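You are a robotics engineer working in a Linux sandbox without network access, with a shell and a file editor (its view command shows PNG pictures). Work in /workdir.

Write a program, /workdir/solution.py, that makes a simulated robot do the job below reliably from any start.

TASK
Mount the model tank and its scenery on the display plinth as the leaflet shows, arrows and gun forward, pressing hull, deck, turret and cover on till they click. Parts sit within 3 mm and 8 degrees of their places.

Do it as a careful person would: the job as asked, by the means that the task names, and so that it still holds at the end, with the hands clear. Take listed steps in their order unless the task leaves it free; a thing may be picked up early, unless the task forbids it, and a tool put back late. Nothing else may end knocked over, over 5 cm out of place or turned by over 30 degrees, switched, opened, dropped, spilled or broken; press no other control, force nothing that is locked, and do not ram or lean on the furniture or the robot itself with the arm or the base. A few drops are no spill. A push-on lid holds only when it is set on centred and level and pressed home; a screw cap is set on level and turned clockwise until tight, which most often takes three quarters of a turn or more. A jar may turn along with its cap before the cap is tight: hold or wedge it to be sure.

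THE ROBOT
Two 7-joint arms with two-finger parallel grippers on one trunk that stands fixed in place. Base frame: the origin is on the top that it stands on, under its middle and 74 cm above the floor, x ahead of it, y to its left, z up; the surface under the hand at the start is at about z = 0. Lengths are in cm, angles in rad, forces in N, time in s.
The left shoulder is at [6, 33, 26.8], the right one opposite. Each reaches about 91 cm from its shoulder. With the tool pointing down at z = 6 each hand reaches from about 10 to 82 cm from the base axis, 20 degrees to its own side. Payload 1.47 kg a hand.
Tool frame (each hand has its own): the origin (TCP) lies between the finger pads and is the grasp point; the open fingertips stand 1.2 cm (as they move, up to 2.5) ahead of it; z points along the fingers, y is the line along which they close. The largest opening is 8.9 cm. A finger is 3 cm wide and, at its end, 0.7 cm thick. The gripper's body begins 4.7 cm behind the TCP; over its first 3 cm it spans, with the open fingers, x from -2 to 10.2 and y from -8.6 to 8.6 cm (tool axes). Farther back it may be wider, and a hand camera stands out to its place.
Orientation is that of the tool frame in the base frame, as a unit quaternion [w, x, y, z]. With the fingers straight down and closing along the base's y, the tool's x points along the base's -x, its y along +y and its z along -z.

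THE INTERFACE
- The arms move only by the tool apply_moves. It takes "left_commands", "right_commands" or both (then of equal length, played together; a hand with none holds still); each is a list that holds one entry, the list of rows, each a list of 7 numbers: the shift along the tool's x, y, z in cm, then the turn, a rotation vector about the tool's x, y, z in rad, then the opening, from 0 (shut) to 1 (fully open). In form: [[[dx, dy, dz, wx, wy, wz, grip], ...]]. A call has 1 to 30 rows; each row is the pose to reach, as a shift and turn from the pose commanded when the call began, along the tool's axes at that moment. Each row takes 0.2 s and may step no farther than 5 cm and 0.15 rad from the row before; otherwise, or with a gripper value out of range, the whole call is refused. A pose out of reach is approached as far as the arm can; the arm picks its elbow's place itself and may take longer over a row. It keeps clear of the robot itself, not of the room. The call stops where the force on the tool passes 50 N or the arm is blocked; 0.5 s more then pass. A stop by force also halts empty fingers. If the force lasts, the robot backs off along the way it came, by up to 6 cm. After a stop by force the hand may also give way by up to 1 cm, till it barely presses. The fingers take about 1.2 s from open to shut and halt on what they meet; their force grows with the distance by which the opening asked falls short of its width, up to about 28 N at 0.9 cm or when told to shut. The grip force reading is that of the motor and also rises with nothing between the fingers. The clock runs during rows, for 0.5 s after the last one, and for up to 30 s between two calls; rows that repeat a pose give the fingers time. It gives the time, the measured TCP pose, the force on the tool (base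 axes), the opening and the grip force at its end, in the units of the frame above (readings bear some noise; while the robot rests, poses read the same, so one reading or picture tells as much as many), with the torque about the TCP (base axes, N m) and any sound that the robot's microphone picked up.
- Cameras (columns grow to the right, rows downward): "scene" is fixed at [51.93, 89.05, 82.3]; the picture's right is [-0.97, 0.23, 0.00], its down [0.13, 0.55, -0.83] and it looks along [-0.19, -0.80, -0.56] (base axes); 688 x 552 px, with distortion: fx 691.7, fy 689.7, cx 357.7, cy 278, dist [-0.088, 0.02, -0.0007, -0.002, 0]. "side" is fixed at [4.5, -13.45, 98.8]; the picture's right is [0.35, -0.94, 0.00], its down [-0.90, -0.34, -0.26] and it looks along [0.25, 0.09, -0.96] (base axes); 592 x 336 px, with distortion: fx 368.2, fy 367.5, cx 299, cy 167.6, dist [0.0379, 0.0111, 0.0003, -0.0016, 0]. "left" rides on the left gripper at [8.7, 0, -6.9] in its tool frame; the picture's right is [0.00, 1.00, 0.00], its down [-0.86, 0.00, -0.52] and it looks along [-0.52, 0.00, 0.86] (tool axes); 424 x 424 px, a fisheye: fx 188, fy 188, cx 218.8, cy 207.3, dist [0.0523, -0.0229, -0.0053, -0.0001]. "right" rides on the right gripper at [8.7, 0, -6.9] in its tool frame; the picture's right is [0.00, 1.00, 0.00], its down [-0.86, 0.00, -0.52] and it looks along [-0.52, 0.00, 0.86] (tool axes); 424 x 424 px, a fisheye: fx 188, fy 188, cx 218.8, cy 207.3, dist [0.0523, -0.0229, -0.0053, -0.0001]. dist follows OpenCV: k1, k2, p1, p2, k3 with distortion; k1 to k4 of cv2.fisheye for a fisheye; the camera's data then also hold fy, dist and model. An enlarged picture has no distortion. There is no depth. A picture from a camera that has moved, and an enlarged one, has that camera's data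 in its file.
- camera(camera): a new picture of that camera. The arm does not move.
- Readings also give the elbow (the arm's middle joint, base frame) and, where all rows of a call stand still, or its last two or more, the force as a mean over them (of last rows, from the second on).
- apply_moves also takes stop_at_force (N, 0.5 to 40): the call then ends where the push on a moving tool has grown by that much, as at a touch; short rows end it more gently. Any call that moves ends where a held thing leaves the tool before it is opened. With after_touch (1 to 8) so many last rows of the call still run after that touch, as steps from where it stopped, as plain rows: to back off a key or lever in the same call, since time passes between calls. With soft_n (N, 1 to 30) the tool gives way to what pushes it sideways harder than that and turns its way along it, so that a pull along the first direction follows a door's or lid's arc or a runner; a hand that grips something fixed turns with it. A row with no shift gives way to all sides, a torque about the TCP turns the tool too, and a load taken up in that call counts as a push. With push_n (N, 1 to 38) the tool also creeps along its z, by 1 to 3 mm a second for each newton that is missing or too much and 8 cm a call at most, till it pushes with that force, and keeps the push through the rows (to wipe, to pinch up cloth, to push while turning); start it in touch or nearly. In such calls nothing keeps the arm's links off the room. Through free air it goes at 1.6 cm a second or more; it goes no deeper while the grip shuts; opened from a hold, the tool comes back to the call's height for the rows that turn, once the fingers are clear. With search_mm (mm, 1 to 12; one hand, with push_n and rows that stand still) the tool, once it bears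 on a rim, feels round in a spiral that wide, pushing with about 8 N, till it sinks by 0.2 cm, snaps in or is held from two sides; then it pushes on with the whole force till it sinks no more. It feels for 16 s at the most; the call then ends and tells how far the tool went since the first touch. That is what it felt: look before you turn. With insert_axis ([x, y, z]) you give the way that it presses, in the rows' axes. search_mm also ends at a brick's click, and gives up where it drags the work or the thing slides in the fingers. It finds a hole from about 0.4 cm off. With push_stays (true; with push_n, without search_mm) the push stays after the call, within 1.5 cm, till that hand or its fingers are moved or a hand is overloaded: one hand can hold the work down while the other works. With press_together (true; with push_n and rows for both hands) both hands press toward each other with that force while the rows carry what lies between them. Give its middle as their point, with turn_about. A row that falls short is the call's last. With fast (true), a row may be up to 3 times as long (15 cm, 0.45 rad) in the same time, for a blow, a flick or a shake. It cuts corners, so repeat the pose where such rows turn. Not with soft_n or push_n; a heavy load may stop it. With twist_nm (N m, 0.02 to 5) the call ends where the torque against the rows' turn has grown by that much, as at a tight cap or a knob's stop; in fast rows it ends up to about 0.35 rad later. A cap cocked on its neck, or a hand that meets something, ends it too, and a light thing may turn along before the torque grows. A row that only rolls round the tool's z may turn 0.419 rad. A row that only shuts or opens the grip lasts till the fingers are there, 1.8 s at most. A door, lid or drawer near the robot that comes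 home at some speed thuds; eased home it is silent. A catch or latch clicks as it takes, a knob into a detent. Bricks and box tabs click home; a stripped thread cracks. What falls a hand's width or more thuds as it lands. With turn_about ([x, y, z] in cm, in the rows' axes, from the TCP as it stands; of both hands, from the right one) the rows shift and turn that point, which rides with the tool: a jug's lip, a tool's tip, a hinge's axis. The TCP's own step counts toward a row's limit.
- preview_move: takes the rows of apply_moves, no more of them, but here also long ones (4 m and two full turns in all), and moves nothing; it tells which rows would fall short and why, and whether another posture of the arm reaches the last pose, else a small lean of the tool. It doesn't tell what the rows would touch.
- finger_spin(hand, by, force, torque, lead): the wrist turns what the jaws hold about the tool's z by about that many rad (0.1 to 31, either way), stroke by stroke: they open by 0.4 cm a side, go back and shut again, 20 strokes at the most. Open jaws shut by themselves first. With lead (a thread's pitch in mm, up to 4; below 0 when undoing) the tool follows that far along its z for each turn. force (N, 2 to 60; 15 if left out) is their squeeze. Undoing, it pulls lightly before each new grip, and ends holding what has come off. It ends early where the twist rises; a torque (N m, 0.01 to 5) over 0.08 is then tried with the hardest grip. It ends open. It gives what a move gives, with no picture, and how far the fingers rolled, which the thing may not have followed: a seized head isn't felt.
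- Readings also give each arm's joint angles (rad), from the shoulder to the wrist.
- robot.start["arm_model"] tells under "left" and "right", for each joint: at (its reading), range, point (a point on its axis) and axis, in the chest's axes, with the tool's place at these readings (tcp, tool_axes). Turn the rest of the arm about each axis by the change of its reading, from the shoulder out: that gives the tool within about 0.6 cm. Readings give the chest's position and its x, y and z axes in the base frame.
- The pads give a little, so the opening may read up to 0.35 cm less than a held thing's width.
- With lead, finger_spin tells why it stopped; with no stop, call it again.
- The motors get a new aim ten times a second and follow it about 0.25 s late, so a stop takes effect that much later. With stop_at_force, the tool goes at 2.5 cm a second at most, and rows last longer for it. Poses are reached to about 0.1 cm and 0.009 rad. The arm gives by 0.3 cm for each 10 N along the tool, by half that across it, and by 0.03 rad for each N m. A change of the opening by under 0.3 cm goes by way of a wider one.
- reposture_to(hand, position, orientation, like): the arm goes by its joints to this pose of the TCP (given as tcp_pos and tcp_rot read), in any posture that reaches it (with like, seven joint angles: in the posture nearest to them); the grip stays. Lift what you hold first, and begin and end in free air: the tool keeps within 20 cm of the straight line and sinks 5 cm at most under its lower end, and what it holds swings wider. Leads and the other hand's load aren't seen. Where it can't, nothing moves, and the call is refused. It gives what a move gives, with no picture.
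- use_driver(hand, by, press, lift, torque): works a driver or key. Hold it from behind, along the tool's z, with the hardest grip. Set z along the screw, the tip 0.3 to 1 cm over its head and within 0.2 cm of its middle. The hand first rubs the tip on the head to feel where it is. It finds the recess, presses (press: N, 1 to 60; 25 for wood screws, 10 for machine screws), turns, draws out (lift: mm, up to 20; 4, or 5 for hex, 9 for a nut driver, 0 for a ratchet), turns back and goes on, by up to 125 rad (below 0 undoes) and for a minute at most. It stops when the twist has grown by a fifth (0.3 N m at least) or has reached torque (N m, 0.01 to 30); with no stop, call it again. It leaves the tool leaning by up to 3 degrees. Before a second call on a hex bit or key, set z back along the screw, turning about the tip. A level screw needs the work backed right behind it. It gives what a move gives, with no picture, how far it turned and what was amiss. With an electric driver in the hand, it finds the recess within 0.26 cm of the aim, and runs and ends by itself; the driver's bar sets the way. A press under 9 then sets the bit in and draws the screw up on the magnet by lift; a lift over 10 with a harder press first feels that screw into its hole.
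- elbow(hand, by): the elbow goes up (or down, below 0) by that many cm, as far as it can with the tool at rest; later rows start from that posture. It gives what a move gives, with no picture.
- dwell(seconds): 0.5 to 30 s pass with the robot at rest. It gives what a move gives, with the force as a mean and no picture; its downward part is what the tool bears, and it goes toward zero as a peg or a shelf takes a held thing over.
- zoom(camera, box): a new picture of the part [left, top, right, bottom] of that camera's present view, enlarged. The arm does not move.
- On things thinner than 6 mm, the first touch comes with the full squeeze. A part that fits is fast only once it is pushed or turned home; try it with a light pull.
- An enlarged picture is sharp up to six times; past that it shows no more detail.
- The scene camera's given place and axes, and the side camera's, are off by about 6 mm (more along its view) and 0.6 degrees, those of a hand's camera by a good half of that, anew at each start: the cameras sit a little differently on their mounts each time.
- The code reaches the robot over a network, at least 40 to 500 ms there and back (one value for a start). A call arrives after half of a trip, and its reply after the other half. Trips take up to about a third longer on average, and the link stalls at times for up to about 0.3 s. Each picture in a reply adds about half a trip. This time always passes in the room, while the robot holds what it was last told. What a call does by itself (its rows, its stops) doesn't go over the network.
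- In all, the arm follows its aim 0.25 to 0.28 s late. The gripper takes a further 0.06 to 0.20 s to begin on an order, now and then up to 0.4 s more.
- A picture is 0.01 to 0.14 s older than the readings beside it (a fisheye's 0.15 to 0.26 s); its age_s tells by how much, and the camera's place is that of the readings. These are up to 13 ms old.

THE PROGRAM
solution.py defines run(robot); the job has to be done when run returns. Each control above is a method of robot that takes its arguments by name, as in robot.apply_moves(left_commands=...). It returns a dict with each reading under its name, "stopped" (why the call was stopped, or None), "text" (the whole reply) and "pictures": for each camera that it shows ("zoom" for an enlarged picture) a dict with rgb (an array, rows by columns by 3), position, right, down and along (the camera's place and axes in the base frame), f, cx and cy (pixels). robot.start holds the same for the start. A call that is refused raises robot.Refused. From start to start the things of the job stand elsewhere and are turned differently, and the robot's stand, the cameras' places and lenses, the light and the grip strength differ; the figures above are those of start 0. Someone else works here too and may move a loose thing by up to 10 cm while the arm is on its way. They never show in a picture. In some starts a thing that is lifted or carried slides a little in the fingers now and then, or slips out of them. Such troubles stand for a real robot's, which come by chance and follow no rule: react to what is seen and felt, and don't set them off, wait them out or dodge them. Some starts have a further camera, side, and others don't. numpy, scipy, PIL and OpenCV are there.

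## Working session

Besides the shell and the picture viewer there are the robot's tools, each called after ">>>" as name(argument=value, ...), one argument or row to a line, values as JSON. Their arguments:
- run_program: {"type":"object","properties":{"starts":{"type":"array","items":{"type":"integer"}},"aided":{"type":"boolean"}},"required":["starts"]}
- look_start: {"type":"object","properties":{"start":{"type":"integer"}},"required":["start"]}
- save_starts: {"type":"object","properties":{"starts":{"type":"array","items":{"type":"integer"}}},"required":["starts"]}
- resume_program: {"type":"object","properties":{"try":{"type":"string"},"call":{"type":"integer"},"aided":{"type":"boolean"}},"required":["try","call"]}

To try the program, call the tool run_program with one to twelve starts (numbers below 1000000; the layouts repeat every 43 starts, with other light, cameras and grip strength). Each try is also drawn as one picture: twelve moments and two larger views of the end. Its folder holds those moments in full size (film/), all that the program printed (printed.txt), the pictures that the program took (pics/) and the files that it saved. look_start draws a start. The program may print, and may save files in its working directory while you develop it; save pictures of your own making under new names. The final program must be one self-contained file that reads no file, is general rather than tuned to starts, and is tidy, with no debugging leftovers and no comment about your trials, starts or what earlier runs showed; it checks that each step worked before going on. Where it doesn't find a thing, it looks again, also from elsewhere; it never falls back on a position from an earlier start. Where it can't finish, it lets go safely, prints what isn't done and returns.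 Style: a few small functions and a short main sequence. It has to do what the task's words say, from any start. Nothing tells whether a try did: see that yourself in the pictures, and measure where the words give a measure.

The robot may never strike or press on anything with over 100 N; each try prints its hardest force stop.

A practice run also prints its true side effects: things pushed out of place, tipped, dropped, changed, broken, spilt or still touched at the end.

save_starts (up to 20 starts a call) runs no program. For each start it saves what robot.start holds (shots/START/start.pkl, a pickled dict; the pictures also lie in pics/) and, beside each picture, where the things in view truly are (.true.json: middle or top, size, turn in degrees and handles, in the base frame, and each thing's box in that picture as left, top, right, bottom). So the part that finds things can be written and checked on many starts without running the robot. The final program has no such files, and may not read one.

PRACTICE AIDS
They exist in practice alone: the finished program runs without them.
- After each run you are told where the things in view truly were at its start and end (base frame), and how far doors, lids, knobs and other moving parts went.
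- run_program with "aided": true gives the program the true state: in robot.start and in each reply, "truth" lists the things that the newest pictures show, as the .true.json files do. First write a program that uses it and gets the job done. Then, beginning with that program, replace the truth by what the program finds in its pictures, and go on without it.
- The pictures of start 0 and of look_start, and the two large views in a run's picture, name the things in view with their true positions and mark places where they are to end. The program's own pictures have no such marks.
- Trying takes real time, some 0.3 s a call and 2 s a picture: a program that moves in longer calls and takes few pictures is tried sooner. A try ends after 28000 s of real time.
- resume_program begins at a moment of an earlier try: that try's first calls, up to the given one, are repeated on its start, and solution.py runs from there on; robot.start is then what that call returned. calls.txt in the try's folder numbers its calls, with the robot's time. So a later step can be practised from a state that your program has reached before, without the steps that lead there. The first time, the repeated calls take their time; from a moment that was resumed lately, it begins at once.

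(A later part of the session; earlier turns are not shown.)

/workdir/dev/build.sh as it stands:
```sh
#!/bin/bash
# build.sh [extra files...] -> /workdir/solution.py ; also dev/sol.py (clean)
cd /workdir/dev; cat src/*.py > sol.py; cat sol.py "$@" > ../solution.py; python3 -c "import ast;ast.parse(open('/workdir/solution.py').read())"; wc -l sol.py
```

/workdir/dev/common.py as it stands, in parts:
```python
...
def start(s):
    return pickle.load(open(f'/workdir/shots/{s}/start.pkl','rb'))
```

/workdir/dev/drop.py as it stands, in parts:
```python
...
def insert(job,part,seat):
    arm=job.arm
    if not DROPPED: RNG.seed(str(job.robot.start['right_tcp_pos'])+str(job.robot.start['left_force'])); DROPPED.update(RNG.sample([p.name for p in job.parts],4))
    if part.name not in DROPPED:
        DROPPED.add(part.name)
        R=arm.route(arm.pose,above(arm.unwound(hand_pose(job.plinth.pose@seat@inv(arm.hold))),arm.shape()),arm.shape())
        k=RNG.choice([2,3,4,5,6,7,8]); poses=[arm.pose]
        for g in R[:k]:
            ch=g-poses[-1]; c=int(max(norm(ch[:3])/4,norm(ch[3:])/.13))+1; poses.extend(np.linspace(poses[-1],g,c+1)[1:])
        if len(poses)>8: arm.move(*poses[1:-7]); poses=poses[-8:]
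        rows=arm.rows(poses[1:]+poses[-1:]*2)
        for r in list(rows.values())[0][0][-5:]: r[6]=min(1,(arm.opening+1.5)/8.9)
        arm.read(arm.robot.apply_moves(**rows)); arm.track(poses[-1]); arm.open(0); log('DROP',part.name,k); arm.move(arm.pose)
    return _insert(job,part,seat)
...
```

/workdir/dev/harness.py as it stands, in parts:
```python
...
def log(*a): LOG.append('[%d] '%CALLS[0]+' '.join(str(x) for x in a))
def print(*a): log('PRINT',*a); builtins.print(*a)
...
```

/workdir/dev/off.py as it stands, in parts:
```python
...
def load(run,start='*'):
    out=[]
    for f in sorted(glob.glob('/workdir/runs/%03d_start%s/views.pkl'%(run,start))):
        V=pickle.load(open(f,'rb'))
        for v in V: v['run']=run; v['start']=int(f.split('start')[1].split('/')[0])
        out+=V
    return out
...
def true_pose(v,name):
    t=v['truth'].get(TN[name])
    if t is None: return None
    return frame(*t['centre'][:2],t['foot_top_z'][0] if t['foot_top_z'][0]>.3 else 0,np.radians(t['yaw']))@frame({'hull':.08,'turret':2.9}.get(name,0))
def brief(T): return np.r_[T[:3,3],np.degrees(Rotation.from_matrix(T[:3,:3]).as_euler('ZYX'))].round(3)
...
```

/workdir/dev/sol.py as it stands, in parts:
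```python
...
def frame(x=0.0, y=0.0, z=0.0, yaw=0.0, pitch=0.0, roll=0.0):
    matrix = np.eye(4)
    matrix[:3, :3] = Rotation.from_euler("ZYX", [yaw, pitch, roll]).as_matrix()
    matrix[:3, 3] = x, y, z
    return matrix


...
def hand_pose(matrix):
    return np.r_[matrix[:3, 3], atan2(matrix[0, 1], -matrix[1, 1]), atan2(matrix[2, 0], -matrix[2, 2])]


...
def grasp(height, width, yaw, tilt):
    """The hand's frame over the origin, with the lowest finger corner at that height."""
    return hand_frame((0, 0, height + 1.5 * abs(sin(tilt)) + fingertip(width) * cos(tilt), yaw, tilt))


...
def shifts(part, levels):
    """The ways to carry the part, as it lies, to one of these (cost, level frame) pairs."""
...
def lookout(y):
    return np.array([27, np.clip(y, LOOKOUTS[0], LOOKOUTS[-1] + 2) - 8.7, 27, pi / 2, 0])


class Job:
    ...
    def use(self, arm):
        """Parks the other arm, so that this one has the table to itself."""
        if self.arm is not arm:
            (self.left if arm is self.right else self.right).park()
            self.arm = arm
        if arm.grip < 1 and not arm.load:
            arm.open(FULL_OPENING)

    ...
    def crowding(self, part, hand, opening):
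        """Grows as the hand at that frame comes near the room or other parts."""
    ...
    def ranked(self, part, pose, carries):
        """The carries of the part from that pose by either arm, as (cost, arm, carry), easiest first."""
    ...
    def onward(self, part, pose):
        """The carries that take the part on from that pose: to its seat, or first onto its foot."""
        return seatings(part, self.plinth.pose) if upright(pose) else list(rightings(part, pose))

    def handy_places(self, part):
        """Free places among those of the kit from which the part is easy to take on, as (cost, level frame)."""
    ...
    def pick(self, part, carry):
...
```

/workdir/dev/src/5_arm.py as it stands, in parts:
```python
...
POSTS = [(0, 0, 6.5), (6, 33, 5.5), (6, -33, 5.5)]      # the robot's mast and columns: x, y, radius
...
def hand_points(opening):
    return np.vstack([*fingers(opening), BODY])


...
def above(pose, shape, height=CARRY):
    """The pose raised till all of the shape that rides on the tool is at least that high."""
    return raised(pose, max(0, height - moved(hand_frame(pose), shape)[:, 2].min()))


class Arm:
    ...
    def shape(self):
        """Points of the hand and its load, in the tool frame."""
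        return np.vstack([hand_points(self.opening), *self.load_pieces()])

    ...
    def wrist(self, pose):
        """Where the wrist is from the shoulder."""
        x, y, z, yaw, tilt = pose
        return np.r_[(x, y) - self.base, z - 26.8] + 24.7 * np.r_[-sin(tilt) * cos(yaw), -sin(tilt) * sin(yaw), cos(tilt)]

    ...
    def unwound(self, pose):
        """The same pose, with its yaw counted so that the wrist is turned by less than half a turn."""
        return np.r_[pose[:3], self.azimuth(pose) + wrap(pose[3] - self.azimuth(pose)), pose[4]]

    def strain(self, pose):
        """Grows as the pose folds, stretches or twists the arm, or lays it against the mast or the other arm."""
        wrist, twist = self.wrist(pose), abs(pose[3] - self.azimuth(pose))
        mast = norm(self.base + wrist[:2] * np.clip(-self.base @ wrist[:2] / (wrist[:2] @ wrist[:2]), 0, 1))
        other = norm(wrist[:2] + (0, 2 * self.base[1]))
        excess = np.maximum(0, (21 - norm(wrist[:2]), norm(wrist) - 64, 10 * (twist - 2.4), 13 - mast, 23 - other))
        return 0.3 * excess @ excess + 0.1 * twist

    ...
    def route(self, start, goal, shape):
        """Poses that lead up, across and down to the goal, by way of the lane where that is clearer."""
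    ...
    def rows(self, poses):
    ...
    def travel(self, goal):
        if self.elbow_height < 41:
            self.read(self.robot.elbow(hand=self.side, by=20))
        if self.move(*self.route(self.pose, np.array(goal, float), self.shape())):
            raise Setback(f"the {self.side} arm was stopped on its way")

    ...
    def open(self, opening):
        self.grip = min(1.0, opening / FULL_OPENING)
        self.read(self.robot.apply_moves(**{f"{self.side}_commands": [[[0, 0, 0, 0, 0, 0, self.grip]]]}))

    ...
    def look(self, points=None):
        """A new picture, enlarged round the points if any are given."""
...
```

```bash
cd /workdir/dev; cat > pl.py <<'E'
# offline planner check on all layouts with true poses
from off import *
import json
from multiprocessing import Pool
class R:
    Refused=KeyError
def things(s):
    T={}
    for f in glob.glob('/workdir/shots/%d/pics/*.true.json'%s):
        J=json.load(open(f)); J=J if isinstance(J,list) else J.get('things',J)
        for t in J: T[t['name']]=t
    return T
def mkjob(s):
    r=R(); r.start=pickle.load(open('/workdir/shots/%d/start.pkl'%s,'rb')); j=Job(r); v=dict(truth=things(s))
    for p in j.kit:
        p.pose=true_pose(v,p.name); p.known=True; p.lost=False
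        if p.pose is not None: j.places.append(p.pose[:2,3])
    return j
def one(s):
    j=mkjob(s); out=[]
    if j.plinth.pose is None: return s,'no plinth'
    for p in j.parts:
        if p.pose is None: out.append('?'); continue
        c,a,k=j.ranked(p,p.pose,j.onward(p,p.pose))[0]; t='%s%.1f'%(a.side[0],c)
        if c>7:
            c2,a2,k2=j.ranked(p,p.pose,shifts(p,j.handy_places(p)))[0]
            t='[%s %s %s: %s%.1f]'%(p.name,brief(p.pose)[[0,1,3]].round(),t,a2.side[0],c2)
        out.append(t); j.seats[p]=inv(j.plinth.pose)@k.goal
    return s,brief(j.plinth.pose)[[0,1,3]].round(),' '.join(out)
if __name__=='__main__':
    for r in Pool().map(one,[int(a) for a in sys.argv[1:]] or range(43)): print(*r)
E
nproc; time python3 pl.py; awk '/===== hull/,0' ../runs/039_start56/log.txt | cut -c1-250 | head -14
```

```text
2
0 [  30.  -13. -180.] r0.9 l1.9 r1.1 r1.6 r2.2 r3.3 r2.8 r0.2
1 [ 15. -11. 155.] r1.4 r1.0 r3.3 r6.2 r3.2 r1.0 r3.4 r0.3
2 [  19.   -1. -179.] r3.2 r0.9 r2.3 [tree [ 50. -14.  50.] r7.3: r7.9] r1.0 r0.9 r1.3 r0.2
3 [ 18. -11.  54.] r5.5 r2.1 r0.9 r1.6 r5.4 r0.8 r2.7 l1.2
4 [ 29.  -9. -86.] r1.0 r0.9 r1.0 r1.5 r1.8 r0.8 r2.8 r0.3
5 [ 31. -10.  40.] r0.8 r0.9 r0.8 r2.1 r3.0 r0.8 r3.3 r0.1
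6 [ 22.  -2. 173.] r1.0 r1.0 r1.1 r1.8 r0.5 r0.9 r2.6 r0.2
7 [ 29.  27. -43.] l3.1 l3.0 r0.9 r1.5 r2.6 r0.8 r3.3 r0.2
8 [ 27.  -7. -97.] r0.9 r1.6 r1.0 r1.6 r1.2 l1.7 r3.7 r0.2
9 [18. -7. -2.] r2.4 r2.0 r0.9 r1.5 r0.6 r1.0 r3.0 r0.3
10 [ 29.   2. 171.] r0.9 r1.0 r1.1 r1.5 r1.8 r1.5 r3.3 r0.3
11 [ 21.  -4. 149.] r1.0 r1.0 r1.0 r2.2 r0.5 r3.3 r3.4 r0.2
12 [ 32. -26. -89.] r2.2 r1.0 r0.9 r1.5 r2.7 r2.4 r1.1 r0.2
13 [ 19.   2. 165.] r1.0 l1.8 r2.4 l5.6 [hull [  6. -24. -16.] r12.4: r12.4] r0.9 r1.2 r0.2
14 [ 22. -11. 174.] r1.0 r2.2 r2.1 r1.6 r0.8 r2.1 r1.3 r0.2
15 [  27.  -30. -136.] r0.9 r0.8 r3.4 r2.9 r3.8 r0.9 r1.2 r0.1
16 [ 18. -11. 171.] r0.9 r1.0 r1.9 r1.5 r1.9 r0.8 r3.4 r0.1
17 [  31.  -21. -179.] r0.8 r0.9 r1.0 r2.1 r2.2 r2.5 r4.3 r0.2
18 [ 29.  -6. 167.] r1.0 r0.9 r2.2 r1.8 r2.3 r0.9 r1.2 r0.3
19 [ 28. -37.   6.] r2.7 r2.3 r0.9 r2.4 r0.3 r0.8 r1.0 r0.2
20 [ 24.  -8. -92.] r0.9 r0.9 r0.9 r1.6 r1.8 r1.9 r2.3 r0.2
21 [ 22. -32.  79.] r4.3 r3.3 r1.1 r2.4 [hull [ 13. -51.  57.] r7.9: r4.9] r3.2 r3.4 r2.5
22 [ 27.  -3. -86.] r1.0 r0.9 r1.0 r2.3 r2.9 r1.0 r3.3 r0.2
23 [21. -4. 91.] r1.0 r0.9 r0.8 r1.8 r0.9 r0.8 r2.8 r0.2
24 [ 24. -22. -91.] r0.9 r1.0 l5.7 r1.9 r3.0 r3.1 r2.4 r0.1
25 [ 15. -17.   7.] r3.2 r4.7 r1.7 r1.5 [hull [  21.  -40. -136.] r9.1: r4.2] r3.3 r4.2 r1.4
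26 [ 30. -12. -90.] r1.0 r3.2 r1.0 r1.5 r0.6 r0.9 r3.3 r0.2
27 [ 35. -33.  22.] r1.0 r1.0 r0.9 r1.8 r2.1 r1.9 r1.0 r0.1
28 [26. -7. 20.] r1.0 r0.9 r1.0 r1.8 r4.6 r0.9 r3.3 r0.1
29 [ 31. -11. -90.] r0.9 r1.0 r1.1 r2.8 r1.2 r0.9 r3.0 r0.2
30 [ 13. -16. -93.] r0.9 r1.8 r4.1 r4.5 [hull [ 27. -38. -10.] r9.0: r6.5] [deck [ 16. -35. -99.] l17.9: r14.8] r2.7 r1.3
31 [ 32.  -0. 167.] r0.9 r1.0 r1.1 r1.7 r1.8 r0.9 r2.6 r0.3
32 [ 38. -17. -94.] r0.9 r1.0 r0.9 r1.5 r0.4 r2.9 r2.3 r0.2
33 [ 22.  -2. 177.] r0.9 r3.3 r6.5 r1.6 r0.5 r0.8 r3.2 r0.2
34 [29. -3. 14.] r0.9 r1.0 l1.9 r2.2 r3.8 r0.9 r2.6 r0.2
35 [ 21. -26. -63.] r2.3 r3.2 r2.4 r2.4 r4.0 r4.0 r4.3 r3.3
36 [17. -2. 16.] r3.2 l3.2 r1.0 r1.5 r3.7 r1.0 r3.3 r0.2
37 [26. -1. -3.] r1.0 r0.9 r0.9 r2.0 r1.8 r3.1 r1.2 r0.1
38 [26. -1. 90.] r0.9 r1.2 r0.8 r1.6 r0.5 r3.1 r1.4 r0.3
39 [ 17. -11.   0.] r2.1 r1.1 r0.9 r1.5 r0.8 r3.4 r1.6 r0.3
40 [ 26.  23. 176.] r1.8 r1.3 r3.3 r3.8 r3.4 r1.3 r1.4 r0.3
41 [17.  2.  7.] r3.3 r3.3 r3.6 r1.9 r0.6 r1.5 r2.1 r0.2
42 [ 28. -48. -92.] r3.3 r1.0 r1.0 r1.6 r0.6 r0.8 r2.8 r0.5
[295] ===== hull t 661.3
[295] choose 9 None
[297] preview right right hand would fall short: row 6, 7, 8, 9, 10, 11, 12 (row 6: the arm would meet the robot's body; short by 0.5 cm and 0.017 rad; another posture of
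[297] preview right right hand would fall short: row 6, 7, 8, 9, 10, 11, 12, 13, 14, 15, 16, 17, 18 (row 6: the arm would meet the robot's body; short by 0.5 cm and 0.017
[297] preview right right hand would fall short: row 6, 7, 8, 9, 10, 11, 12 (row 6: the arm would meet the robot's body; short by 0.5 cm and 0.017 rad; another posture of
[297] preview right right hand would fall short: row 6, 7, 8, 9, 10, 11, 12, 13, 15 (row 6: the arm would meet the robot's body; short by 0.5 cm and 0.017 rad; another po
[297] preview right right hand would fall short: row 7, 8, 9, 10, 11, 12, 13, 14 (row 7: the arm would meet the robot's body; short by 12.0 cm and 0.209 rad; another post
[297] preview right right hand would fall short: row 7, 8, 9, 10, 11, 12 (row 7: the arm would meet the robot's body; short by 12.0 cm and 0.209 rad; another posture of t
[297] preview right right hand would fall short: row 7, 8, 9, 10, 11, 12, 13, 14, 15, 16, 17, 18 (row 7: the arm would meet the robot's body; short by 12.0 cm and 0.209 r
[297] preview right right hand would fall short: row 6, 7, 8, 9, 10, 11, 12, 13, 14, 15, 16, 17, 18 (row 6: the arm would meet the robot's body; short by 0.5 cm and 0.017
[297] preview right right hand would fall short: row 7, 8, 9, 10, 11, 12 (row 7: the arm would meet the robot's body; short by 10.3 cm and 0.681 rad; another posture of t
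[297] preview right right hand would fall short: row 7, 8, 9, 10, 11, 12 (row 7: the arm would meet the robot's body; short by 10.3 cm and 0.681 rad; another posture of t
[297] preview right right hand would fall short: row 7, 8, 9, 10, 11, 12 (row 7: the arm would meet the robot's body; short by 12.0 cm and 0.209 rad; another posture of t
[297] preview right right hand would fall short: row 7, 8, 9, 10, 11, 12, 13 (row 7: the arm would meet the robot's body; short by 12.0 cm and 0.209 rad; another posture 
real	0m10.260s
user	0m19.459s
sys	0m0.117s
```

```bash
cd /workdir/dev; cat > x5.py <<'E'

def _run(robot):
    job=Job(robot); job.use(job.right)
    for y in (-38,-10): job.arm.travel(lookout(y)); job.arm.look()
    for p in job.kit: p.pose=true_pose(p.name)
    part=job.kit[5] if job.kit[5].pose[0,3]<10 else job.kit[6]
    for arm in job.right,job.left:
        job.use(arm); arm.travel(lookout(-15) if arm is job.right else (30,0,20,-1,0))
        for yaw,tilt,off in product((0,pi),np.radians([-40,-30,-15,0,20,42,60]),(-3,0,3)):
            grip=frame(off)@grasp(part.grip,part.width,yaw,tilt); pick=arm.unwound(hand_pose(part.pose@grip))
            cr=job.crowding(part,part.pose@grip,part.width+1.6); s=arm.strain(pick)
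            if cr>15 or s>(100 if arm is job.right else 60): continue
            e=hand_points(part.width+1.6); R=[*arm.route(arm.pose,above(pick,e),e),pick]
            t=robot.robot.preview_move(**arm.rows(R))['text'].replace('\n',' ').replace('hand would fall short:','').replace('another posture of the arm','')
            log(arm.side,pick.round(2),'crowd %.1f strain %.1f'%(cr,s),'wrist',(arm.wrist(pick)+np.r_[arm.base,26.8]).round(0),t[:210])
E
./build.sh harness.py x5.py
```

```text
1041 sol.py
```

>>> run_program(
  starts=[13,30],
  aided=true,
)

```text
start 13: the program ran to its end; ended at 34 s after 80 calls; force stops 0; side effects: none; picture: runs/040_start13/film.png
truly, at the start (base frame, cm): display plinth middle [18.8, 2.3, 1.2], turned 165.0 degrees; miniature brick wall middle [42.8, -32.5, 1.2], turned -100.0 degrees; name plate middle [43.2, -3.8, 1.0], turned -153.0 degrees; miniature fir tree middle [25.7, -7.1, 2.1], turned 33.0 degrees; miniature oil drums middle [27.7, 17.6, 0.9], turned 142.0 degrees; tracked lower hull middle [6.1, -23.7, 0.9], turned -16.0 degrees; model deck middle [27.3, -24.2, 0.5], turned -89.0 degrees; model turret middle [30.1, -13.6, 0.7], turned -19.0 degrees; clear display cover middle [38.2, 12.8, 2.9], turned -89.0 degrees; display case leaflet middle [58.6, -6.3, 13.3], turned -88.0 degrees; toy tank carton middle [62.0, 29.1, 15.0], turned -92.0 degrees; toy tank carton middle [62.0, 29.5, 5.0], turned -89.0 degrees; turret roof middle [31.6, 45.1, 0.8], turned -84.0 degrees; commander figure middle [40.0, 46.0, 1.7], turned -90.0 degrees
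truly, at the end (base frame, cm): display plinth middle [18.8, 2.3, 1.2], turned 165.0 degrees; miniature brick wall middle [42.8, -32.5, 1.2], turned -100.0 degrees; name plate middle [43.2, -3.8, 1.0], turned -153.0 degrees; miniature fir tree middle [25.7, -7.1, 2.1], turned 33.0 degrees; miniature oil drums middle [27.7, 17.6, 0.9], turned 142.0 degrees; tracked lower hull middle [6.1, -23.7, 0.9], turned -16.0 degrees; model deck middle [27.3, -24.2, 0.5], turned -89.0 degrees; model turret middle [30.1, -13.6, 0.7], turned -19.0 degrees; clear display cover middle [38.2, 12.8, 2.9], turned -89.0 degrees; display case leaflet middle [58.6, -6.3, 13.3], turned -88.0 degrees; toy tank carton middle [62.0, 29.1, 15.0], turned -92.0 degrees

start 30: the program ran to its end; ended at 54 s after 73 calls; force stops 0; side effects: none; picture: runs/040_start30/film.png
truly, at the start (base frame, cm): display plinth middle [12.8, -16.0, 1.2], turned -93.0 degrees; miniature brick wall middle [33.4, -25.5, 1.2], turned -61.0 degrees; name plate middle [41.8, -33.4, 1.0], turned -149.0 degrees; miniature fir tree middle [19.6, -17.0, 2.1], turned 144.0 degrees; miniature oil drums middle [46.5, -25.3, 0.9], turned -42.0 degrees; tracked lower hull middle [27.4, -37.7, 0.9], turned -10.0 degrees; model deck middle [16.1, -35.3, 0.5], turned -99.0 degrees; model turret middle [26.7, -45.1, 0.7], turned 4.0 degrees; clear display cover middle [32.3, 13.9, 2.9], turned -145.0 degrees; display case leaflet middle [59.3, -17.9, 13.3], turned -91.0 degrees; toy tank carton middle [62.0, 19.1, 15.0], turned -92.0 degrees; toy tank carton middle [62.0, 19.5, 5.0], turned -89.0 degrees
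truly, at the end (base frame, cm): display plinth middle [12.8, -16.0, 1.2], turned -93.0 degrees; miniature brick wall middle [33.4, -25.5, 1.2], turned -61.0 degrees; name plate middle [41.8, -33.4, 1.0], turned -149.0 degrees; miniature fir tree middle [19.6, -17.0, 2.1], turned 144.0 degrees; miniature oil drums middle [46.5, -25.3, 0.9], turned -42.0 degrees; tracked lower hull middle [27.4, -37.7, 0.9], turned -10.0 degrees; model deck middle [16.1, -35.3, 0.5], turned -99.0 degrees; model turret middle [26.7, -45.1, 0.7], turned 4.0 degrees; clear display cover middle [32.3, 13.9, 2.9], turned -145.0 degrees; display case leaflet middle [59.3, -17.9, 13.3], turned -91.0 degrees; toy tank carton middle [62.0, 19.1, 15.0], turned -92.0 degrees; turret roof middle [31.5, 35.1, 0.8], turned -84.0 degrees; toy tank carton middle [62.0, 19.5, 5.0], turned -89.0 degrees; toy turret middle [22.0, 35.1, 1.0], turned -95.0 degrees; commander figure middle [40.0, 36.0, 1.7], turned -90.0 degrees
```

```bash
cd /workdir/runs; for s in 13 30; do sed 's/  */ /g; s/^\[[0-9]*\] //; s/the arm would meet the robot.s body/BODY/; s/row \([0-9]*\), [0-9, ]* (/r\1.. (/; s/right hand: every row is in reach.*/OK/; s/left hand: every row is in reach.*/OK/; s/short by//; s/crowd/c/; s/strain/s/; s/reaches the last pose.*//' 040_start$s/log.txt | cut -c1-140; done
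```

```text
right [ 3.29 -22.9 3.39 -0.28 -0.7 ] c 8.5 s 15.6 wrist [ 19. -27. 22.] right r6.. (row 6: BODY;  3.3 cm and 0.279 rad; no clear posture 
right [ 6.18 -23.72 3.39 -0.28 -0.7 ] c 10.0 s 7.0 wrist [ 21. -28. 22.] right r6.. (row 6: BODY;  1.7 cm and 0.157 rad; no clear posture 
right [ 9.06 -24.55 3.39 -0.28 -0.7 ] c 8.0 s 1.5 wrist [ 24. -29. 22.] right r7.. (row 7: BODY;  3.2 cm and 0.367 rad; no clear posture 
right [ 3.29 -22.9 3.41 -0.28 -0.52] c 7.9 s 28.0 wrist [ 15. -26. 25.] right r6.. (row 6: BODY;  3.2 cm and 0.262 rad; no clear posture 
right [ 6.18 -23.72 3.41 -0.28 -0.52] c 9.9 s 17.4 wrist [ 18. -27. 25.] right r6.. (row 6: BODY;  1.7 cm and 0.157 rad; no clear posture 
right [ 9.06 -24.55 3.41 -0.28 -0.52] c 9.0 s 8.3 wrist [ 21. -28. 25.] right r7.. (row 7: BODY;  3.2 cm and 0.332 rad; no clear posture 
right [ 3.29 -22.9 3.29 -0.28 -0.26] c 6.5 s 43.2 wrist [ 9. -25. 27.] right r6.. (row 6: BODY;  3.3 cm and 0.262 rad; no clear posture 
right [ 6.18 -23.72 3.29 -0.28 -0.26] c 10.0 s 37.6 wrist [ 12. -25. 27.] right r6.. (row 6: BODY;  1.7 cm and 0.157 rad; no clear posture 
right [ 9.06 -24.55 3.29 -0.28 -0.26] c 10.0 s 27.9 wrist [ 15. -26. 27.] right r6.. (row 6: BODY;  0.3 cm and 0.035 rad; no clear posture 
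right [ 3.29 -22.9 2.98 -0.28 0. ] c 4.7 s 33.5 wrist [ 3. -23. 28.] right r7.. (row 7: BODY;  9.5 cm and 0.314 rad; no clear posture 
right [ 6.18 -23.72 2.98 -0.28 0. ] c 9.5 s 41.4 wrist [ 6. -24. 28.] right r6.. (row 6: BODY;  2.2 cm and 0.209 rad; no clear posture 
right [ 9.06 -24.55 2.98 -0.28 0. ] c 9.8 s 43.4 wrist [ 9. -25. 28.] right r6.. (row 6: BODY;  0.8 cm and 0.087 rad; no clear posture 
right [ 3.29 -22.9 3.35 -0.28 0.35] c 1.9 s 7.2 wrist [ -5. -21. 27.] right r7.. (row 7: BODY;  11.4 cm and 0.262 rad; no clear posture 
right [ 6.18 -23.72 3.35 -0.28 0.35] c 7.4 s 14.8 wrist [ -2. -21. 27.] right r7.. (row 7: BODY;  9.3 cm and 0.227 rad; no clear posture 
right [ 9.06 -24.55 3.35 -0.28 0.35] c 9.7 s 25.0 wrist [ 1. -22. 27.] right r7.. (row 7: BODY;  7.2 cm and 0.209 rad; no clear posture 
right [ 3.29 -22.9 3.37 -0.28 0.73] c 0.9 s 4.0 wrist [-13. -18. 22.] right r7.. (row 7: BODY;  13.8 cm and 0.332 rad; no clear posture 
right [ 6.18 -23.72 3.37 -0.28 0.73] c 4.6 s 3.0 wrist [-10. -19. 22.] right r7.. (row 7: BODY;  11.4 cm and 0.314 rad; no clear posture 
right [ 9.06 -24.55 3.37 -0.28 0.73] c 9.5 s 4.1 wrist [ -7. -20. 22.] right r6.. (row 6: BODY;  1.0 cm and 0.052 rad; no clear posture 
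right [ 3.29 -22.9 3.09 -0.28 1.05] c 0.8 s 5.5 wrist [-17. -17. 15.] right r6.. (row 6: BODY;  4.6 cm and 0.122 rad; no clear posture 
right [ 6.18 -23.72 3.09 -0.28 1.05] c 3.7 s 4.6 wrist [-14. -18. 15.] right r6.. (row 6: joint 2, 4 at its end (1 is at the shoulder);  9.4
right [ 9.06 -24.55 3.09 -0.28 1.05] c 7.8 s 3.6 wrist [-12. -19. 15.] right r6.. (row 6: joint 2, 4 at its end (1 is at the shoulder);  9.1
right [ 3.29 -22.9 3.39 2.86 -0.7 ] c 0.9 s 0.0 wrist [-12. -19. 22.] right r7.. (row 7: BODY;  13.9 cm and 0.244 rad; no clear posture 
right [ 6.18 -23.72 3.39 2.86 -0.7 ] c 4.8 s 0.2 wrist [ -9. -19. 22.] right r7.. (row 7: BODY;  12.4 cm and 0.244 rad; no clear posture 
right [ 9.06 -24.55 3.39 2.86 -0.7 ] c 9.6 s 3.3 wrist [ -6. -20. 22.] right r5.. (row 5: BODY;  2.7 cm and 0.227 rad; no clear posture 
right [ 3.29 -22.9 3.41 2.86 -0.52] c 0.9 s 0.4 wrist [ -9. -19. 25.] right r7.. (row 7: BODY;  13.9 cm and 0.227 rad; no clear posture 
right [ 6.18 -23.72 3.41 2.86 -0.52] c 6.1 s 4.3 wrist [ -6. -20. 25.] right r7.. (row 7: BODY;  11.2 cm and 0.209 rad; no clear posture 
right [ 9.06 -24.55 3.41 2.86 -0.52] c 10.0 s 11.7 wrist [ -3. -21. 25.] right r5.. (row 5: BODY;  2.8 cm and 0.227 rad; no clear posture 
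right [ 3.29 -22.9 3.29 2.86 -0.26] c 2.6 s 11.6 wrist [ -3. -21. 27.] right r7.. (row 7: BODY;  12.6 cm and 0.192 rad; no clear posture 
right [ 6.18 -23.72 3.29 2.86 -0.26] c 8.1 s 21.5 wrist [ 0. -22. 27.] right r6.. (row 6: BODY;  2.1 cm and 0.052 rad; no clear posture 
right [ 9.06 -24.55 3.29 2.86 -0.26] c 9.9 s 32.1 wrist [ 3. -23. 27.] right r5.. (row 5: BODY;  2.8 cm and 0.209 rad; no clear posture 
right [ 3.29 -22.9 2.98 2.86 0. ] c 5.3 s 33.4 wrist [ 3. -23. 28.] right r6.. (row 6: BODY;  4.6 cm and 0.105 rad; no clear posture 
right [ 6.18 -23.72 2.98 2.86 0. ] c 9.5 s 41.3 wrist [ 6. -24. 28.] right r4.. (row 4: BODY;  0.9 cm and 0.052 rad; no clear posture 
right [ 9.06 -24.55 2.98 2.86 0. ] c 9.8 s 43.4 wrist [ 9. -25. 28.] right r5.. (row 5: BODY;  2.9 cm and 0.209 rad; no clear posture 
right [ 3.29 -22.9 3.35 2.86 0.35] c 7.0 s 40.0 wrist [ 11. -25. 27.] right r6.. (row 6: BODY;  2.3 cm and 0.052 rad; no clear posture 
right [ 6.18 -23.72 3.35 2.86 0.35] c 9.9 s 31.3 wrist [ 14. -26. 27.] right r5.. (row 5: BODY;  3.5 cm and 0.209 rad; no clear posture 
right [ 9.06 -24.55 3.35 2.86 0.35] c 9.8 s 20.7 wrist [ 17. -27. 27.] right r5.. (row 5: BODY;  1.5 cm and 0.105 rad; no clear posture 
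right [ 3.29 -22.9 3.37 2.86 0.73] c 8.6 s 13.8 wrist [ 19. -27. 22.] right r6.. (row 6: BODY;  3.2 cm and 0.087 rad; no clear posture 
right [ 6.18 -23.72 3.37 2.86 0.73] c 10.0 s 6.6 wrist [ 22. -28. 22.] right r4.. (row 4: BODY;  1.4 cm and 0.105 rad; no clear posture 
right [ 9.06 -24.55 3.37 2.86 0.73] c 7.7 s 3.1 wrist [ 25. -29. 22.] right r5.. (row 5: BODY;  1.4 cm and 0.122 rad; no clear posture 
right [ 3.29 -22.9 3.09 2.86 1.05] c 9.2 s 4.0 wrist [ 24. -29. 15.] right r4.. (row 4: BODY;  3.0 cm and 0.209 rad; no clear posture 
right [ 6.18 -23.72 3.09 2.86 1.05] c 9.9 s 3.0 wrist [ 27. -30. 15.] right r4.. (row 4: BODY;  1.6 cm and 0.122 rad; no clear posture 
right [ 9.06 -24.55 3.09 2.86 1.05] c 5.7 s 4.0 wrist [ 30. -30. 15.] right r5.. (row 5: BODY;  1.5 cm and 0.14 rad; no clear posture 
left [ 3.29 -22.9 3.39 -0.28 -0.7 ] c 8.5 s 25.5 wrist [ 19. -27. 22.] left r5.. (row 5: the arm would meet the other arm;  4.7 cm and 0.14 
left [ 6.18 -23.72 3.39 -0.28 -0.7 ] c 10.0 s 14.0 wrist [ 21. -28. 22.] left r5.. (row 5: the arm would meet the other arm;  3.8 cm and 0.1
left [ 9.06 -24.55 3.39 -0.28 -0.7 ] c 8.0 s 5.6 wrist [ 24. -29. 22.] left r5.. (row 5: the arm would meet the other arm;  2.3 cm and 0.07 
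left [ 3.29 -22.9 3.41 -0.28 -0.52] c 7.9 s 42.0 wrist [ 15. -26. 25.] left r5.. (row 5: the arm would meet the other arm;  4.5 cm and 0.105
left [ 6.18 -23.72 3.41 -0.28 -0.52] c 9.9 s 27.9 wrist [ 18. -27. 25.] left r5.. (row 5: the arm would meet the other arm;  3.9 cm and 0.10
left [ 9.06 -24.55 3.41 -0.28 -0.52] c 9.0 s 15.8 wrist [ 21. -28. 25.] left r5.. (row 5: the arm would meet the other arm;  2.7 cm and 0.07
left [ 6.18 -23.72 3.29 -0.28 -0.26] c 10.0 s 55.9 wrist [ 12. -25. 27.] left r5.. (row 5: the arm would meet the other arm;  3.9 cm and 0.0
left [ 9.06 -24.55 3.29 -0.28 -0.26] c 10.0 s 41.8 wrist [ 15. -26. 27.] left r5.. (row 5: the arm would meet the other arm;  3.0 cm and 0.0
left [ 3.29 -22.9 3.35 -0.28 0.35] c 1.9 s 58.6 wrist [ -5. -21. 27.] left r5.. (row 5: the arm would meet the other arm;  3.7 cm and 0.087 
left [ 3.29 -22.9 3.37 -0.28 0.73] c 0.9 s 16.6 wrist [-13. -18. 22.] left r6.. (row 6: the arm would meet the other arm;  6.4 cm and 0.07 r
left [ 6.18 -23.72 3.37 -0.28 0.73] c 4.6 s 27.0 wrist [-10. -19. 22.] left r6.. (row 6: the arm would meet the other arm;  8.0 cm and 0.157
left [ 9.06 -24.55 3.37 -0.28 0.73] c 9.5 s 43.6 wrist [ -7. -20. 22.] left r5.. (row 5: the arm would meet the other arm;  3.0 cm and 0.105
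left [ 3.29 -22.9 3.09 -0.28 1.05] c 0.8 s 6.3 wrist [-17. -17. 15.] left r6.. (row 6: the arm would meet the other arm;  9.2 cm and 0.192 r
left [ 6.18 -23.72 3.09 -0.28 1.05] c 3.7 s 12.0 wrist [-14. -18. 15.] left r6.. (row 6: the arm would meet the other arm;  7.9 cm and 0.14 
left [ 9.06 -24.55 3.09 -0.28 1.05] c 7.8 s 19.9 wrist [-12. -19. 15.] left r6.. (row 6: the arm would meet the other arm;  6.7 cm and 0.122
left [ 3.29 -22.9 3.39 -3.42 -0.7 ] c 0.9 s 18.4 wrist [-12. -19. 22.] left r4.. (row 4: the arm would meet the other arm;  2.9 cm and 0.209
left [ 6.18 -23.72 3.39 -3.42 -0.7 ] c 4.8 s 30.1 wrist [ -9. -19. 22.] left r5.. (row 5: the arm would meet the other arm;  1.9 cm and 0.08
left [ 9.06 -24.55 3.39 -3.42 -0.7 ] c 9.6 s 48.0 wrist [ -6. -20. 22.] left r4.. (row 4: the arm would meet the other arm;  1.9 cm and 0.15
left [ 3.29 -22.9 3.41 -3.42 -0.52] c 0.9 s 32.8 wrist [ -9. -19. 25.] left r5.. (row 5: the arm would meet the other arm;  2.8 cm and 0.122
left [ 6.18 -23.72 3.41 -3.42 -0.52] c 6.1 s 51.8 wrist [ -6. -20. 25.] left r4.. (row 4: the arm would meet the other arm;  2.2 cm and 0.15
left [ 3.29 -22.9 3.35 -3.42 0.35] c 7.0 s 59.8 wrist [ 11. -25. 27.] left r5.. (row 5: the arm would meet the other arm;  5.2 cm and 0.367 
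left [ 6.18 -23.72 3.35 -3.42 0.35] c 9.9 s 46.5 wrist [ 14. -26. 27.] left r5.. (row 5: the arm would meet the other arm;  4.3 cm and 0.314
left [ 9.06 -24.55 3.35 -3.42 0.35] c 9.8 s 32.1 wrist [ 17. -27. 27.] left r5.. (row 5: the arm would meet the other arm;  3.4 cm and 0.262
left [ 3.29 -22.9 3.37 -3.42 0.73] c 8.6 s 22.9 wrist [ 19. -27. 22.] left r5.. (row 5: the arm would meet the other arm;  1.5 cm and 0.105 
left [ 6.18 -23.72 3.37 -3.42 0.73] c 10.0 s 12.0 wrist [ 22. -28. 22.] left r5.. (row 5: the arm would meet the other arm;  1.0 cm and 0.07
left [ 9.06 -24.55 3.37 -3.42 0.73] c 7.7 s 4.6 wrist [ 25. -29. 22.] left r6.. (row 6: the arm would meet the other arm;  5.3 cm and 0.401 
left [ 3.29 -22.9 3.09 -3.42 1.05] c 9.2 s 7.2 wrist [ 24. -29. 15.] left r6.. (row 6: the arm would meet the other arm;  4.1 cm and 0.314 r
left [ 6.18 -23.72 3.09 -3.42 1.05] c 9.9 s 4.0 wrist [ 27. -30. 15.] left r6.. (row 6: the arm would meet the other arm;  3.5 cm and 0.279 
left [ 9.06 -24.55 3.09 -3.42 1.05] c 5.7 s 6.7 wrist [ 30. -30. 15.] left r6.. (row 6: the arm would meet the other arm;  1.8 cm and 0.14 r
END real 87 cpu 0 pics 2
right [ 16.57 -32.34 3.28 -1.73 -0.7 ] c 7.2 s 4.7 wrist [ 14. -48. 22.] right r7.. (row 7: BODY;  2.4 cm and 0.646 rad; no clear posture 
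right [ 16.1 -35.3 3.28 -1.73 -0.7 ] c 5.8 s 0.7 wrist [ 14. -51. 22.] right r7.. (row 7: BODY;  2.5 cm and 0.559 rad; no clear posture 
right [ 15.63 -38.26 3.28 -1.73 -0.7 ] c 1.2 s 0.0 wrist [ 13. -54. 22.] right r7.. (row 7: BODY;  1.5 cm and 0.279 rad; no clear posture 
right [ 16.57 -32.34 3.3 -1.73 -0.52] c 7.1 s 13.1 wrist [ 15. -45. 25.] right r6.. (row 6: BODY;  0.3 cm and 0.052 rad; no clear posture 
right [ 16.1 -35.3 3.3 -1.73 -0.52] c 6.5 s 5.8 wrist [ 14. -47. 25.] right r7.. (row 7: BODY;  2.7 cm and 0.593 rad; no clear posture 
right [ 15.63 -38.26 3.3 -1.73 -0.52] c 2.5 s 1.2 wrist [ 14. -50. 25.] right r7.. (row 7: BODY;  1.5 cm and 0.279 rad; no clear posture 
right [ 16.57 -32.34 3.18 -1.73 -0.26] c 7.2 s 29.4 wrist [ 16. -39. 27.] right r6.. (row 6: BODY;  0.5 cm and 0.122 rad; no clear posture 
right [ 16.1 -35.3 3.18 -1.73 -0.26] c 7.2 s 21.6 wrist [ 15. -42. 27.] right r6.. (row 6: BODY;  0.6 cm and 0.122 rad; no clear posture 
right [ 15.63 -38.26 3.18 -1.73 -0.26] c 4.2 s 13.0 wrist [ 15. -45. 27.] right r7.. (row 7: BODY;  2.3 cm and 0.419 rad; no clear posture 
right [ 16.57 -32.34 2.87 -1.73 0. ] c 7.0 s 32.7 wrist [ 17. -32. 28.] right r6.. (row 6: BODY;  0.8 cm and 0.192 rad; no clear posture 
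right [ 16.1 -35.3 2.87 -1.73 0. ] c 7.0 s 34.1 wrist [ 16. -35. 28.] right r6.. (row 6: BODY;  1.2 cm and 0.227 rad; no clear posture 
right [ 15.63 -38.26 2.87 -1.73 0. ] c 5.7 s 30.3 wrist [ 16. -38. 28.] right r7.. (row 7: BODY;  3.1 cm and 0.559 rad; no clear posture 
right [ 16.57 -32.34 3.24 -1.73 0.35] c 5.6 s 11.3 wrist [ 18. -24. 26.] right r7.. (row 7: BODY;  4.3 cm and 0.471 rad; no clear posture 
right [ 16.1 -35.3 3.24 -1.73 0.35] c 7.0 s 19.8 wrist [ 17. -27. 26.] right r7.. (row 7: BODY;  4.5 cm and 0.471 rad; no clear posture 
right [ 15.63 -38.26 3.24 -1.73 0.35] c 6.9 s 28.0 wrist [ 17. -30. 26.] right r7.. (row 7: BODY;  4.9 cm and 0.489 rad; no clear posture 
right [ 16.57 -32.34 3.26 -1.73 0.73] c 3.3 s 2.0 wrist [ 19. -16. 22.] right r7.. (row 7: BODY;  4.0 cm and 0.471 rad; no clear posture 
right [ 16.1 -35.3 3.26 -1.73 0.73] c 6.9 s 2.4 wrist [ 19. -19. 22.] right r6.. (row 6: BODY;  0.5 cm and 0.052 rad; no clear posture 
right [ 15.63 -38.26 3.26 -1.73 0.73] c 7.2 s 6.5 wrist [ 18. -22. 22.] right r6.. (row 6: BODY;  1.1 cm and 0.105 rad; no clear posture 
right [ 16.57 -32.34 2.98 -1.73 1.05] c 1.4 s 3.5 wrist [ 20. -11. 15.] right r7.. (row 7: BODY;  4.5 cm and 0.593 rad; no clear posture 
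right [ 16.1 -35.3 2.98 -1.73 1.05] c 5.9 s 2.6 wrist [ 19. -14. 15.] right r6.. (row 6: BODY;  2.2 cm and 0.244 rad; no clear posture 
right [ 15.63 -38.26 2.98 -1.73 1.05] c 7.2 s 1.7 wrist [ 19. -17. 15.] right r7.. (row 7: BODY;  7.3 cm and 0.628 rad; no clear posture 
right [ 16.57 -32.34 3.28 1.41 -0.7 ] c 3.5 s 0.1 wrist [ 19. -17. 22.] right r7.. (row 7: BODY;  2.2 cm and 0.122 rad; no clear posture 
right [ 16.1 -35.3 3.28 1.41 -0.7 ] c 7.1 s 2.1 wrist [ 19. -20. 22.] right r6.. (row 6: BODY;  1.8 cm and 0.087 rad; no clear posture 
right [ 15.63 -38.26 3.28 1.41 -0.7 ] c 7.6 s 7.6 wrist [ 18. -23. 22.] right r5.. (row 5: BODY;  0.9 cm and 0.035 rad; no clear posture 
right [ 16.57 -32.34 3.3 1.41 -0.52] c 4.6 s 2.9 wrist [ 19. -20. 25.] right r7.. (row 7: BODY;  2.2 cm and 0.087 rad; no clear posture 
right [ 16.1 -35.3 3.3 1.41 -0.52] c 7.2 s 8.9 wrist [ 18. -23. 25.] right r6.. (row 6: BODY;  2.2 cm and 0.07 rad; no clear posture 
right [ 15.63 -38.26 3.3 1.41 -0.52] c 7.1 s 17.0 wrist [ 18. -26. 25.] right r5.. (row 5: BODY;  1.2 cm and 0.035 rad; no clear posture 
right [ 16.57 -32.34 3.18 1.41 -0.26] c 6.1 s 16.9 wrist [ 18. -26. 27.] right r6.. (row 6: BODY;  0.6 cm and 0.017 rad; no clear posture 
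right [ 16.1 -35.3 3.18 1.41 -0.26] c 7.1 s 25.5 wrist [ 17. -29. 27.] right r6.. (row 6: BODY;  2.8 cm and 0.052 rad; no clear posture 
right [ 15.63 -38.26 3.18 1.41 -0.26] c 6.7 s 32.1 wrist [ 17. -32. 27.] right r5.. (row 5: BODY;  1.6 cm and 0.035 rad; no clear posture 
right [ 16.57 -32.34 2.87 1.41 0. ] c 7.0 s 32.6 wrist [ 17. -32. 28.] right r6.. (row 6: BODY;  1.4 cm and 0.017 rad; no clear posture 
right [ 16.1 -35.3 2.87 1.41 0. ] c 7.0 s 34.1 wrist [ 16. -35. 28.] right r5.. (row 5: BODY;  0.6 cm and 0.0 rad; no clear posture 
right [ 15.63 -38.26 2.87 1.41 0. ] c 5.7 s 30.3 wrist [ 16. -38. 28.] right r5.. (row 5: BODY;  2.0 cm and 0.017 rad; no clear posture 
right [ 16.57 -32.34 3.24 1.41 0.35] c 7.1 s 24.4 wrist [ 15. -41. 26.] right r6.. (row 6: BODY;  2.3 cm and 0.07 rad; no clear posture 
right [ 16.1 -35.3 3.24 1.41 0.35] c 7.0 s 15.8 wrist [ 15. -44. 26.] right r5.. (row 5: BODY;  1.3 cm and 0.035 rad; no clear posture 
right [ 15.63 -38.26 3.24 1.41 0.35] c 3.7 s 8.0 wrist [ 14. -47. 26.] right r7.. (row 7: BODY;  3.8 cm and 0.052 rad; no clear posture 
right [ 16.57 -32.34 3.26 1.41 0.73] c 7.1 s 4.1 wrist [ 14. -49. 22.] right r5.. (row 5: BODY;  1.0 cm and 0.052 rad; no clear posture 
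right [ 16.1 -35.3 3.26 1.41 0.73] c 5.6 s 1.7 wrist [ 14. -52. 22.] right r5.. (row 5: BODY;  2.1 cm and 0.105 rad; no clear posture 
right [ 15.63 -38.26 3.26 1.41 0.73] c 1.0 s 2.4 wrist [ 13. -55. 22.] right r7.. (row 7: BODY;  3.8 cm and 0.087 rad; no clear posture 
right [ 16.57 -32.34 2.98 1.41 1.05] c 7.1 s 2.1 wrist [ 13. -53. 15.] right r5.. (row 5: BODY;  1.7 cm and 0.14 rad; no clear posture 
right [ 16.1 -35.3 2.98 1.41 1.05] c 4.0 s 3.0 wrist [ 13. -56. 15.] right r5.. (row 5: BODY;  2.7 cm and 0.175 rad; no clear posture 
right [ 15.63 -38.26 2.98 1.41 1.05] c 0.0 s 4.0 wrist [ 12. -59. 15.] right r7.. (row 7: BODY;  2.5 cm and 0.07 rad; no clear posture 
left [ 16.57 -32.34 2.87 -1.73 0. ] c 7.0 s 48.7 wrist [ 17. -32. 28.] left r5.. (row 5: the arm would meet the other arm;  2.3 cm and 0.052
left [ 16.1 -35.3 2.87 -1.73 0. ] c 7.0 s 57.1 wrist [ 16. -35. 28.] left r5.. (row 5: the arm would meet the other arm;  4.3 cm and 0.07 ra
left [ 16.57 -32.34 3.24 -1.73 0.35] c 5.6 s 19.7 wrist [ 18. -24. 26.] left r5.. (row 5: the arm would meet the other arm;  0.9 cm and 0.01
left [ 16.1 -35.3 3.24 -1.73 0.35] c 7.0 s 30.8 wrist [ 17. -27. 26.] left r5.. (row 5: the arm would meet the other arm;  3.2 cm and 0.07 r
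left [ 15.63 -38.26 3.24 -1.73 0.35] c 6.9 s 41.2 wrist [ 17. -30. 26.] left r5.. (row 5: the arm would meet the other arm;  5.3 cm and 0.10
left [ 16.57 -32.34 3.26 -1.73 0.73] c 3.3 s 0.7 wrist [ 19. -16. 22.] left r6.. (row 6: the arm would meet the other arm;  4.8 cm and 0.14 
left [ 16.1 -35.3 3.26 -1.73 0.73] c 6.9 s 5.1 wrist [ 19. -19. 22.] left r5.. (row 5: the arm would meet the other arm;  1.5 cm and 0.035 r
left [ 15.63 -38.26 3.26 -1.73 0.73] c 7.2 s 12.8 wrist [ 18. -22. 22.] left r5.. (row 5: the arm would meet the other arm;  4.0 cm and 0.10
left [ 16.57 -32.34 2.98 -1.73 1.05] c 1.4 s 0.0 wrist [ 20. -11. 15.] left r6.. (row 6: the arm would meet the other arm;  3.4 cm and 0.122
left [ 16.1 -35.3 2.98 -1.73 1.05] c 5.9 s 0.0 wrist [ 19. -14. 15.] left r6.. (row 6: the arm would meet the other arm;  6.5 cm and 0.227 r
left [ 15.63 -38.26 2.98 -1.73 1.05] c 7.2 s 1.9 wrist [ 19. -17. 15.] left r5.. (row 5: the arm would meet the other arm;  2.7 cm and 0.087
left [ 16.57 -32.34 3.28 1.41 -0.7 ] c 3.5 s 4.8 wrist [ 19. -17. 22.] left r7.. (row 7: the arm would meet the other arm;  6.1 cm and 0.436
left [ 16.1 -35.3 3.28 1.41 -0.7 ] c 7.1 s 10.4 wrist [ 19. -20. 22.] left r6.. (row 6: the arm would meet the other arm;  1.8 cm and 0.122 
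left [ 15.63 -38.26 3.28 1.41 -0.7 ] c 7.6 s 19.2 wrist [ 18. -23. 22.] left r6.. (row 6: the arm would meet the other arm;  3.3 cm and 0.19
left [ 16.57 -32.34 3.3 1.41 -0.52] c 4.6 s 11.7 wrist [ 19. -20. 25.] left r6.. (row 6: the arm would meet the other arm;  0.7 cm and 0.052
left [ 16.1 -35.3 3.3 1.41 -0.52] c 7.2 s 21.0 wrist [ 18. -23. 25.] left r6.. (row 6: the arm would meet the other arm;  2.2 cm and 0.14 ra
left [ 15.63 -38.26 3.3 1.41 -0.52] c 7.1 s 32.2 wrist [ 18. -26. 25.] left r6.. (row 6: the arm would meet the other arm;  3.9 cm and 0.227
left [ 16.57 -32.34 3.18 1.41 -0.26] c 6.1 s 32.1 wrist [ 18. -26. 27.] left r6.. (row 6: the arm would meet the other arm;  1.5 cm and 0.10
left [ 16.1 -35.3 3.18 1.41 -0.26] c 7.1 s 43.4 wrist [ 17. -29. 27.] left r6.. (row 6: the arm would meet the other arm;  3.2 cm and 0.209 
left [ 15.63 -38.26 3.18 1.41 -0.26] c 6.7 s 53.1 wrist [ 17. -32. 27.] left r6.. (row 6: the arm would meet the other arm;  4.6 cm and 0.27
left [ 16.57 -32.34 2.87 1.41 0. ] c 7.0 s 54.3 wrist [ 17. -32. 28.] left r6.. (row 6: the arm would meet the other arm;  5.3 cm and 0.349 
END real 98 cpu 0 pics 2
```

```bash
cd /workdir/dev; cat > x5.py <<'E'

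def _run(robot):
    import re
    job=Job(robot); job.use(job.right); out=[]; rng=np.random.default_rng(int(abs(robot.start['right_tcp_pos'][0])*100))
    for arm,n in (job.right,260),(job.left,100):
        job.use(arm); arm.travel((36,-25,14,0,0) if arm is job.right else (32,-5,14,-1,0))
        for i in range(n):
            if i==n//2: arm.open(0)
            post=POSTS[rng.choice([0,2],p=[.3,.7])]
            az=rng.uniform(*((-1.8,1.8) if post[1] and arm is job.right else (-.3,1.8) if post[1] else (-1.8,.6) if arm is job.right else (-.6,1.8)))
            yaw=rng.uniform(-pi,pi); tilt=rng.uniform(-.7,1.1); z=rng.choice([3.,10.])
            P=[np.r_[post[0]+r*cos(az),post[1]+r*sin(az),z,yaw,tilt] for r in np.linspace(21,3,19)]
            P[0]=arm.unwound(P[0]); P=[np.r_[p[:3],P[0][3:]] for p in P]
            R=arm.route(arm.pose,P[0],arm.shape())
            try: t=robot.robot.preview_move(**arm.rows(R+P[1:]))['text'].replace('\n',' ')
            except robot.Refused: continue
            out.append((arm.side,arm.grip,post,R+P[1:],t))
    pickle.dump(out,open('prev.pkl','wb'))
E
./build.sh harness.py x5.py
```

```text
1041 sol.py
```

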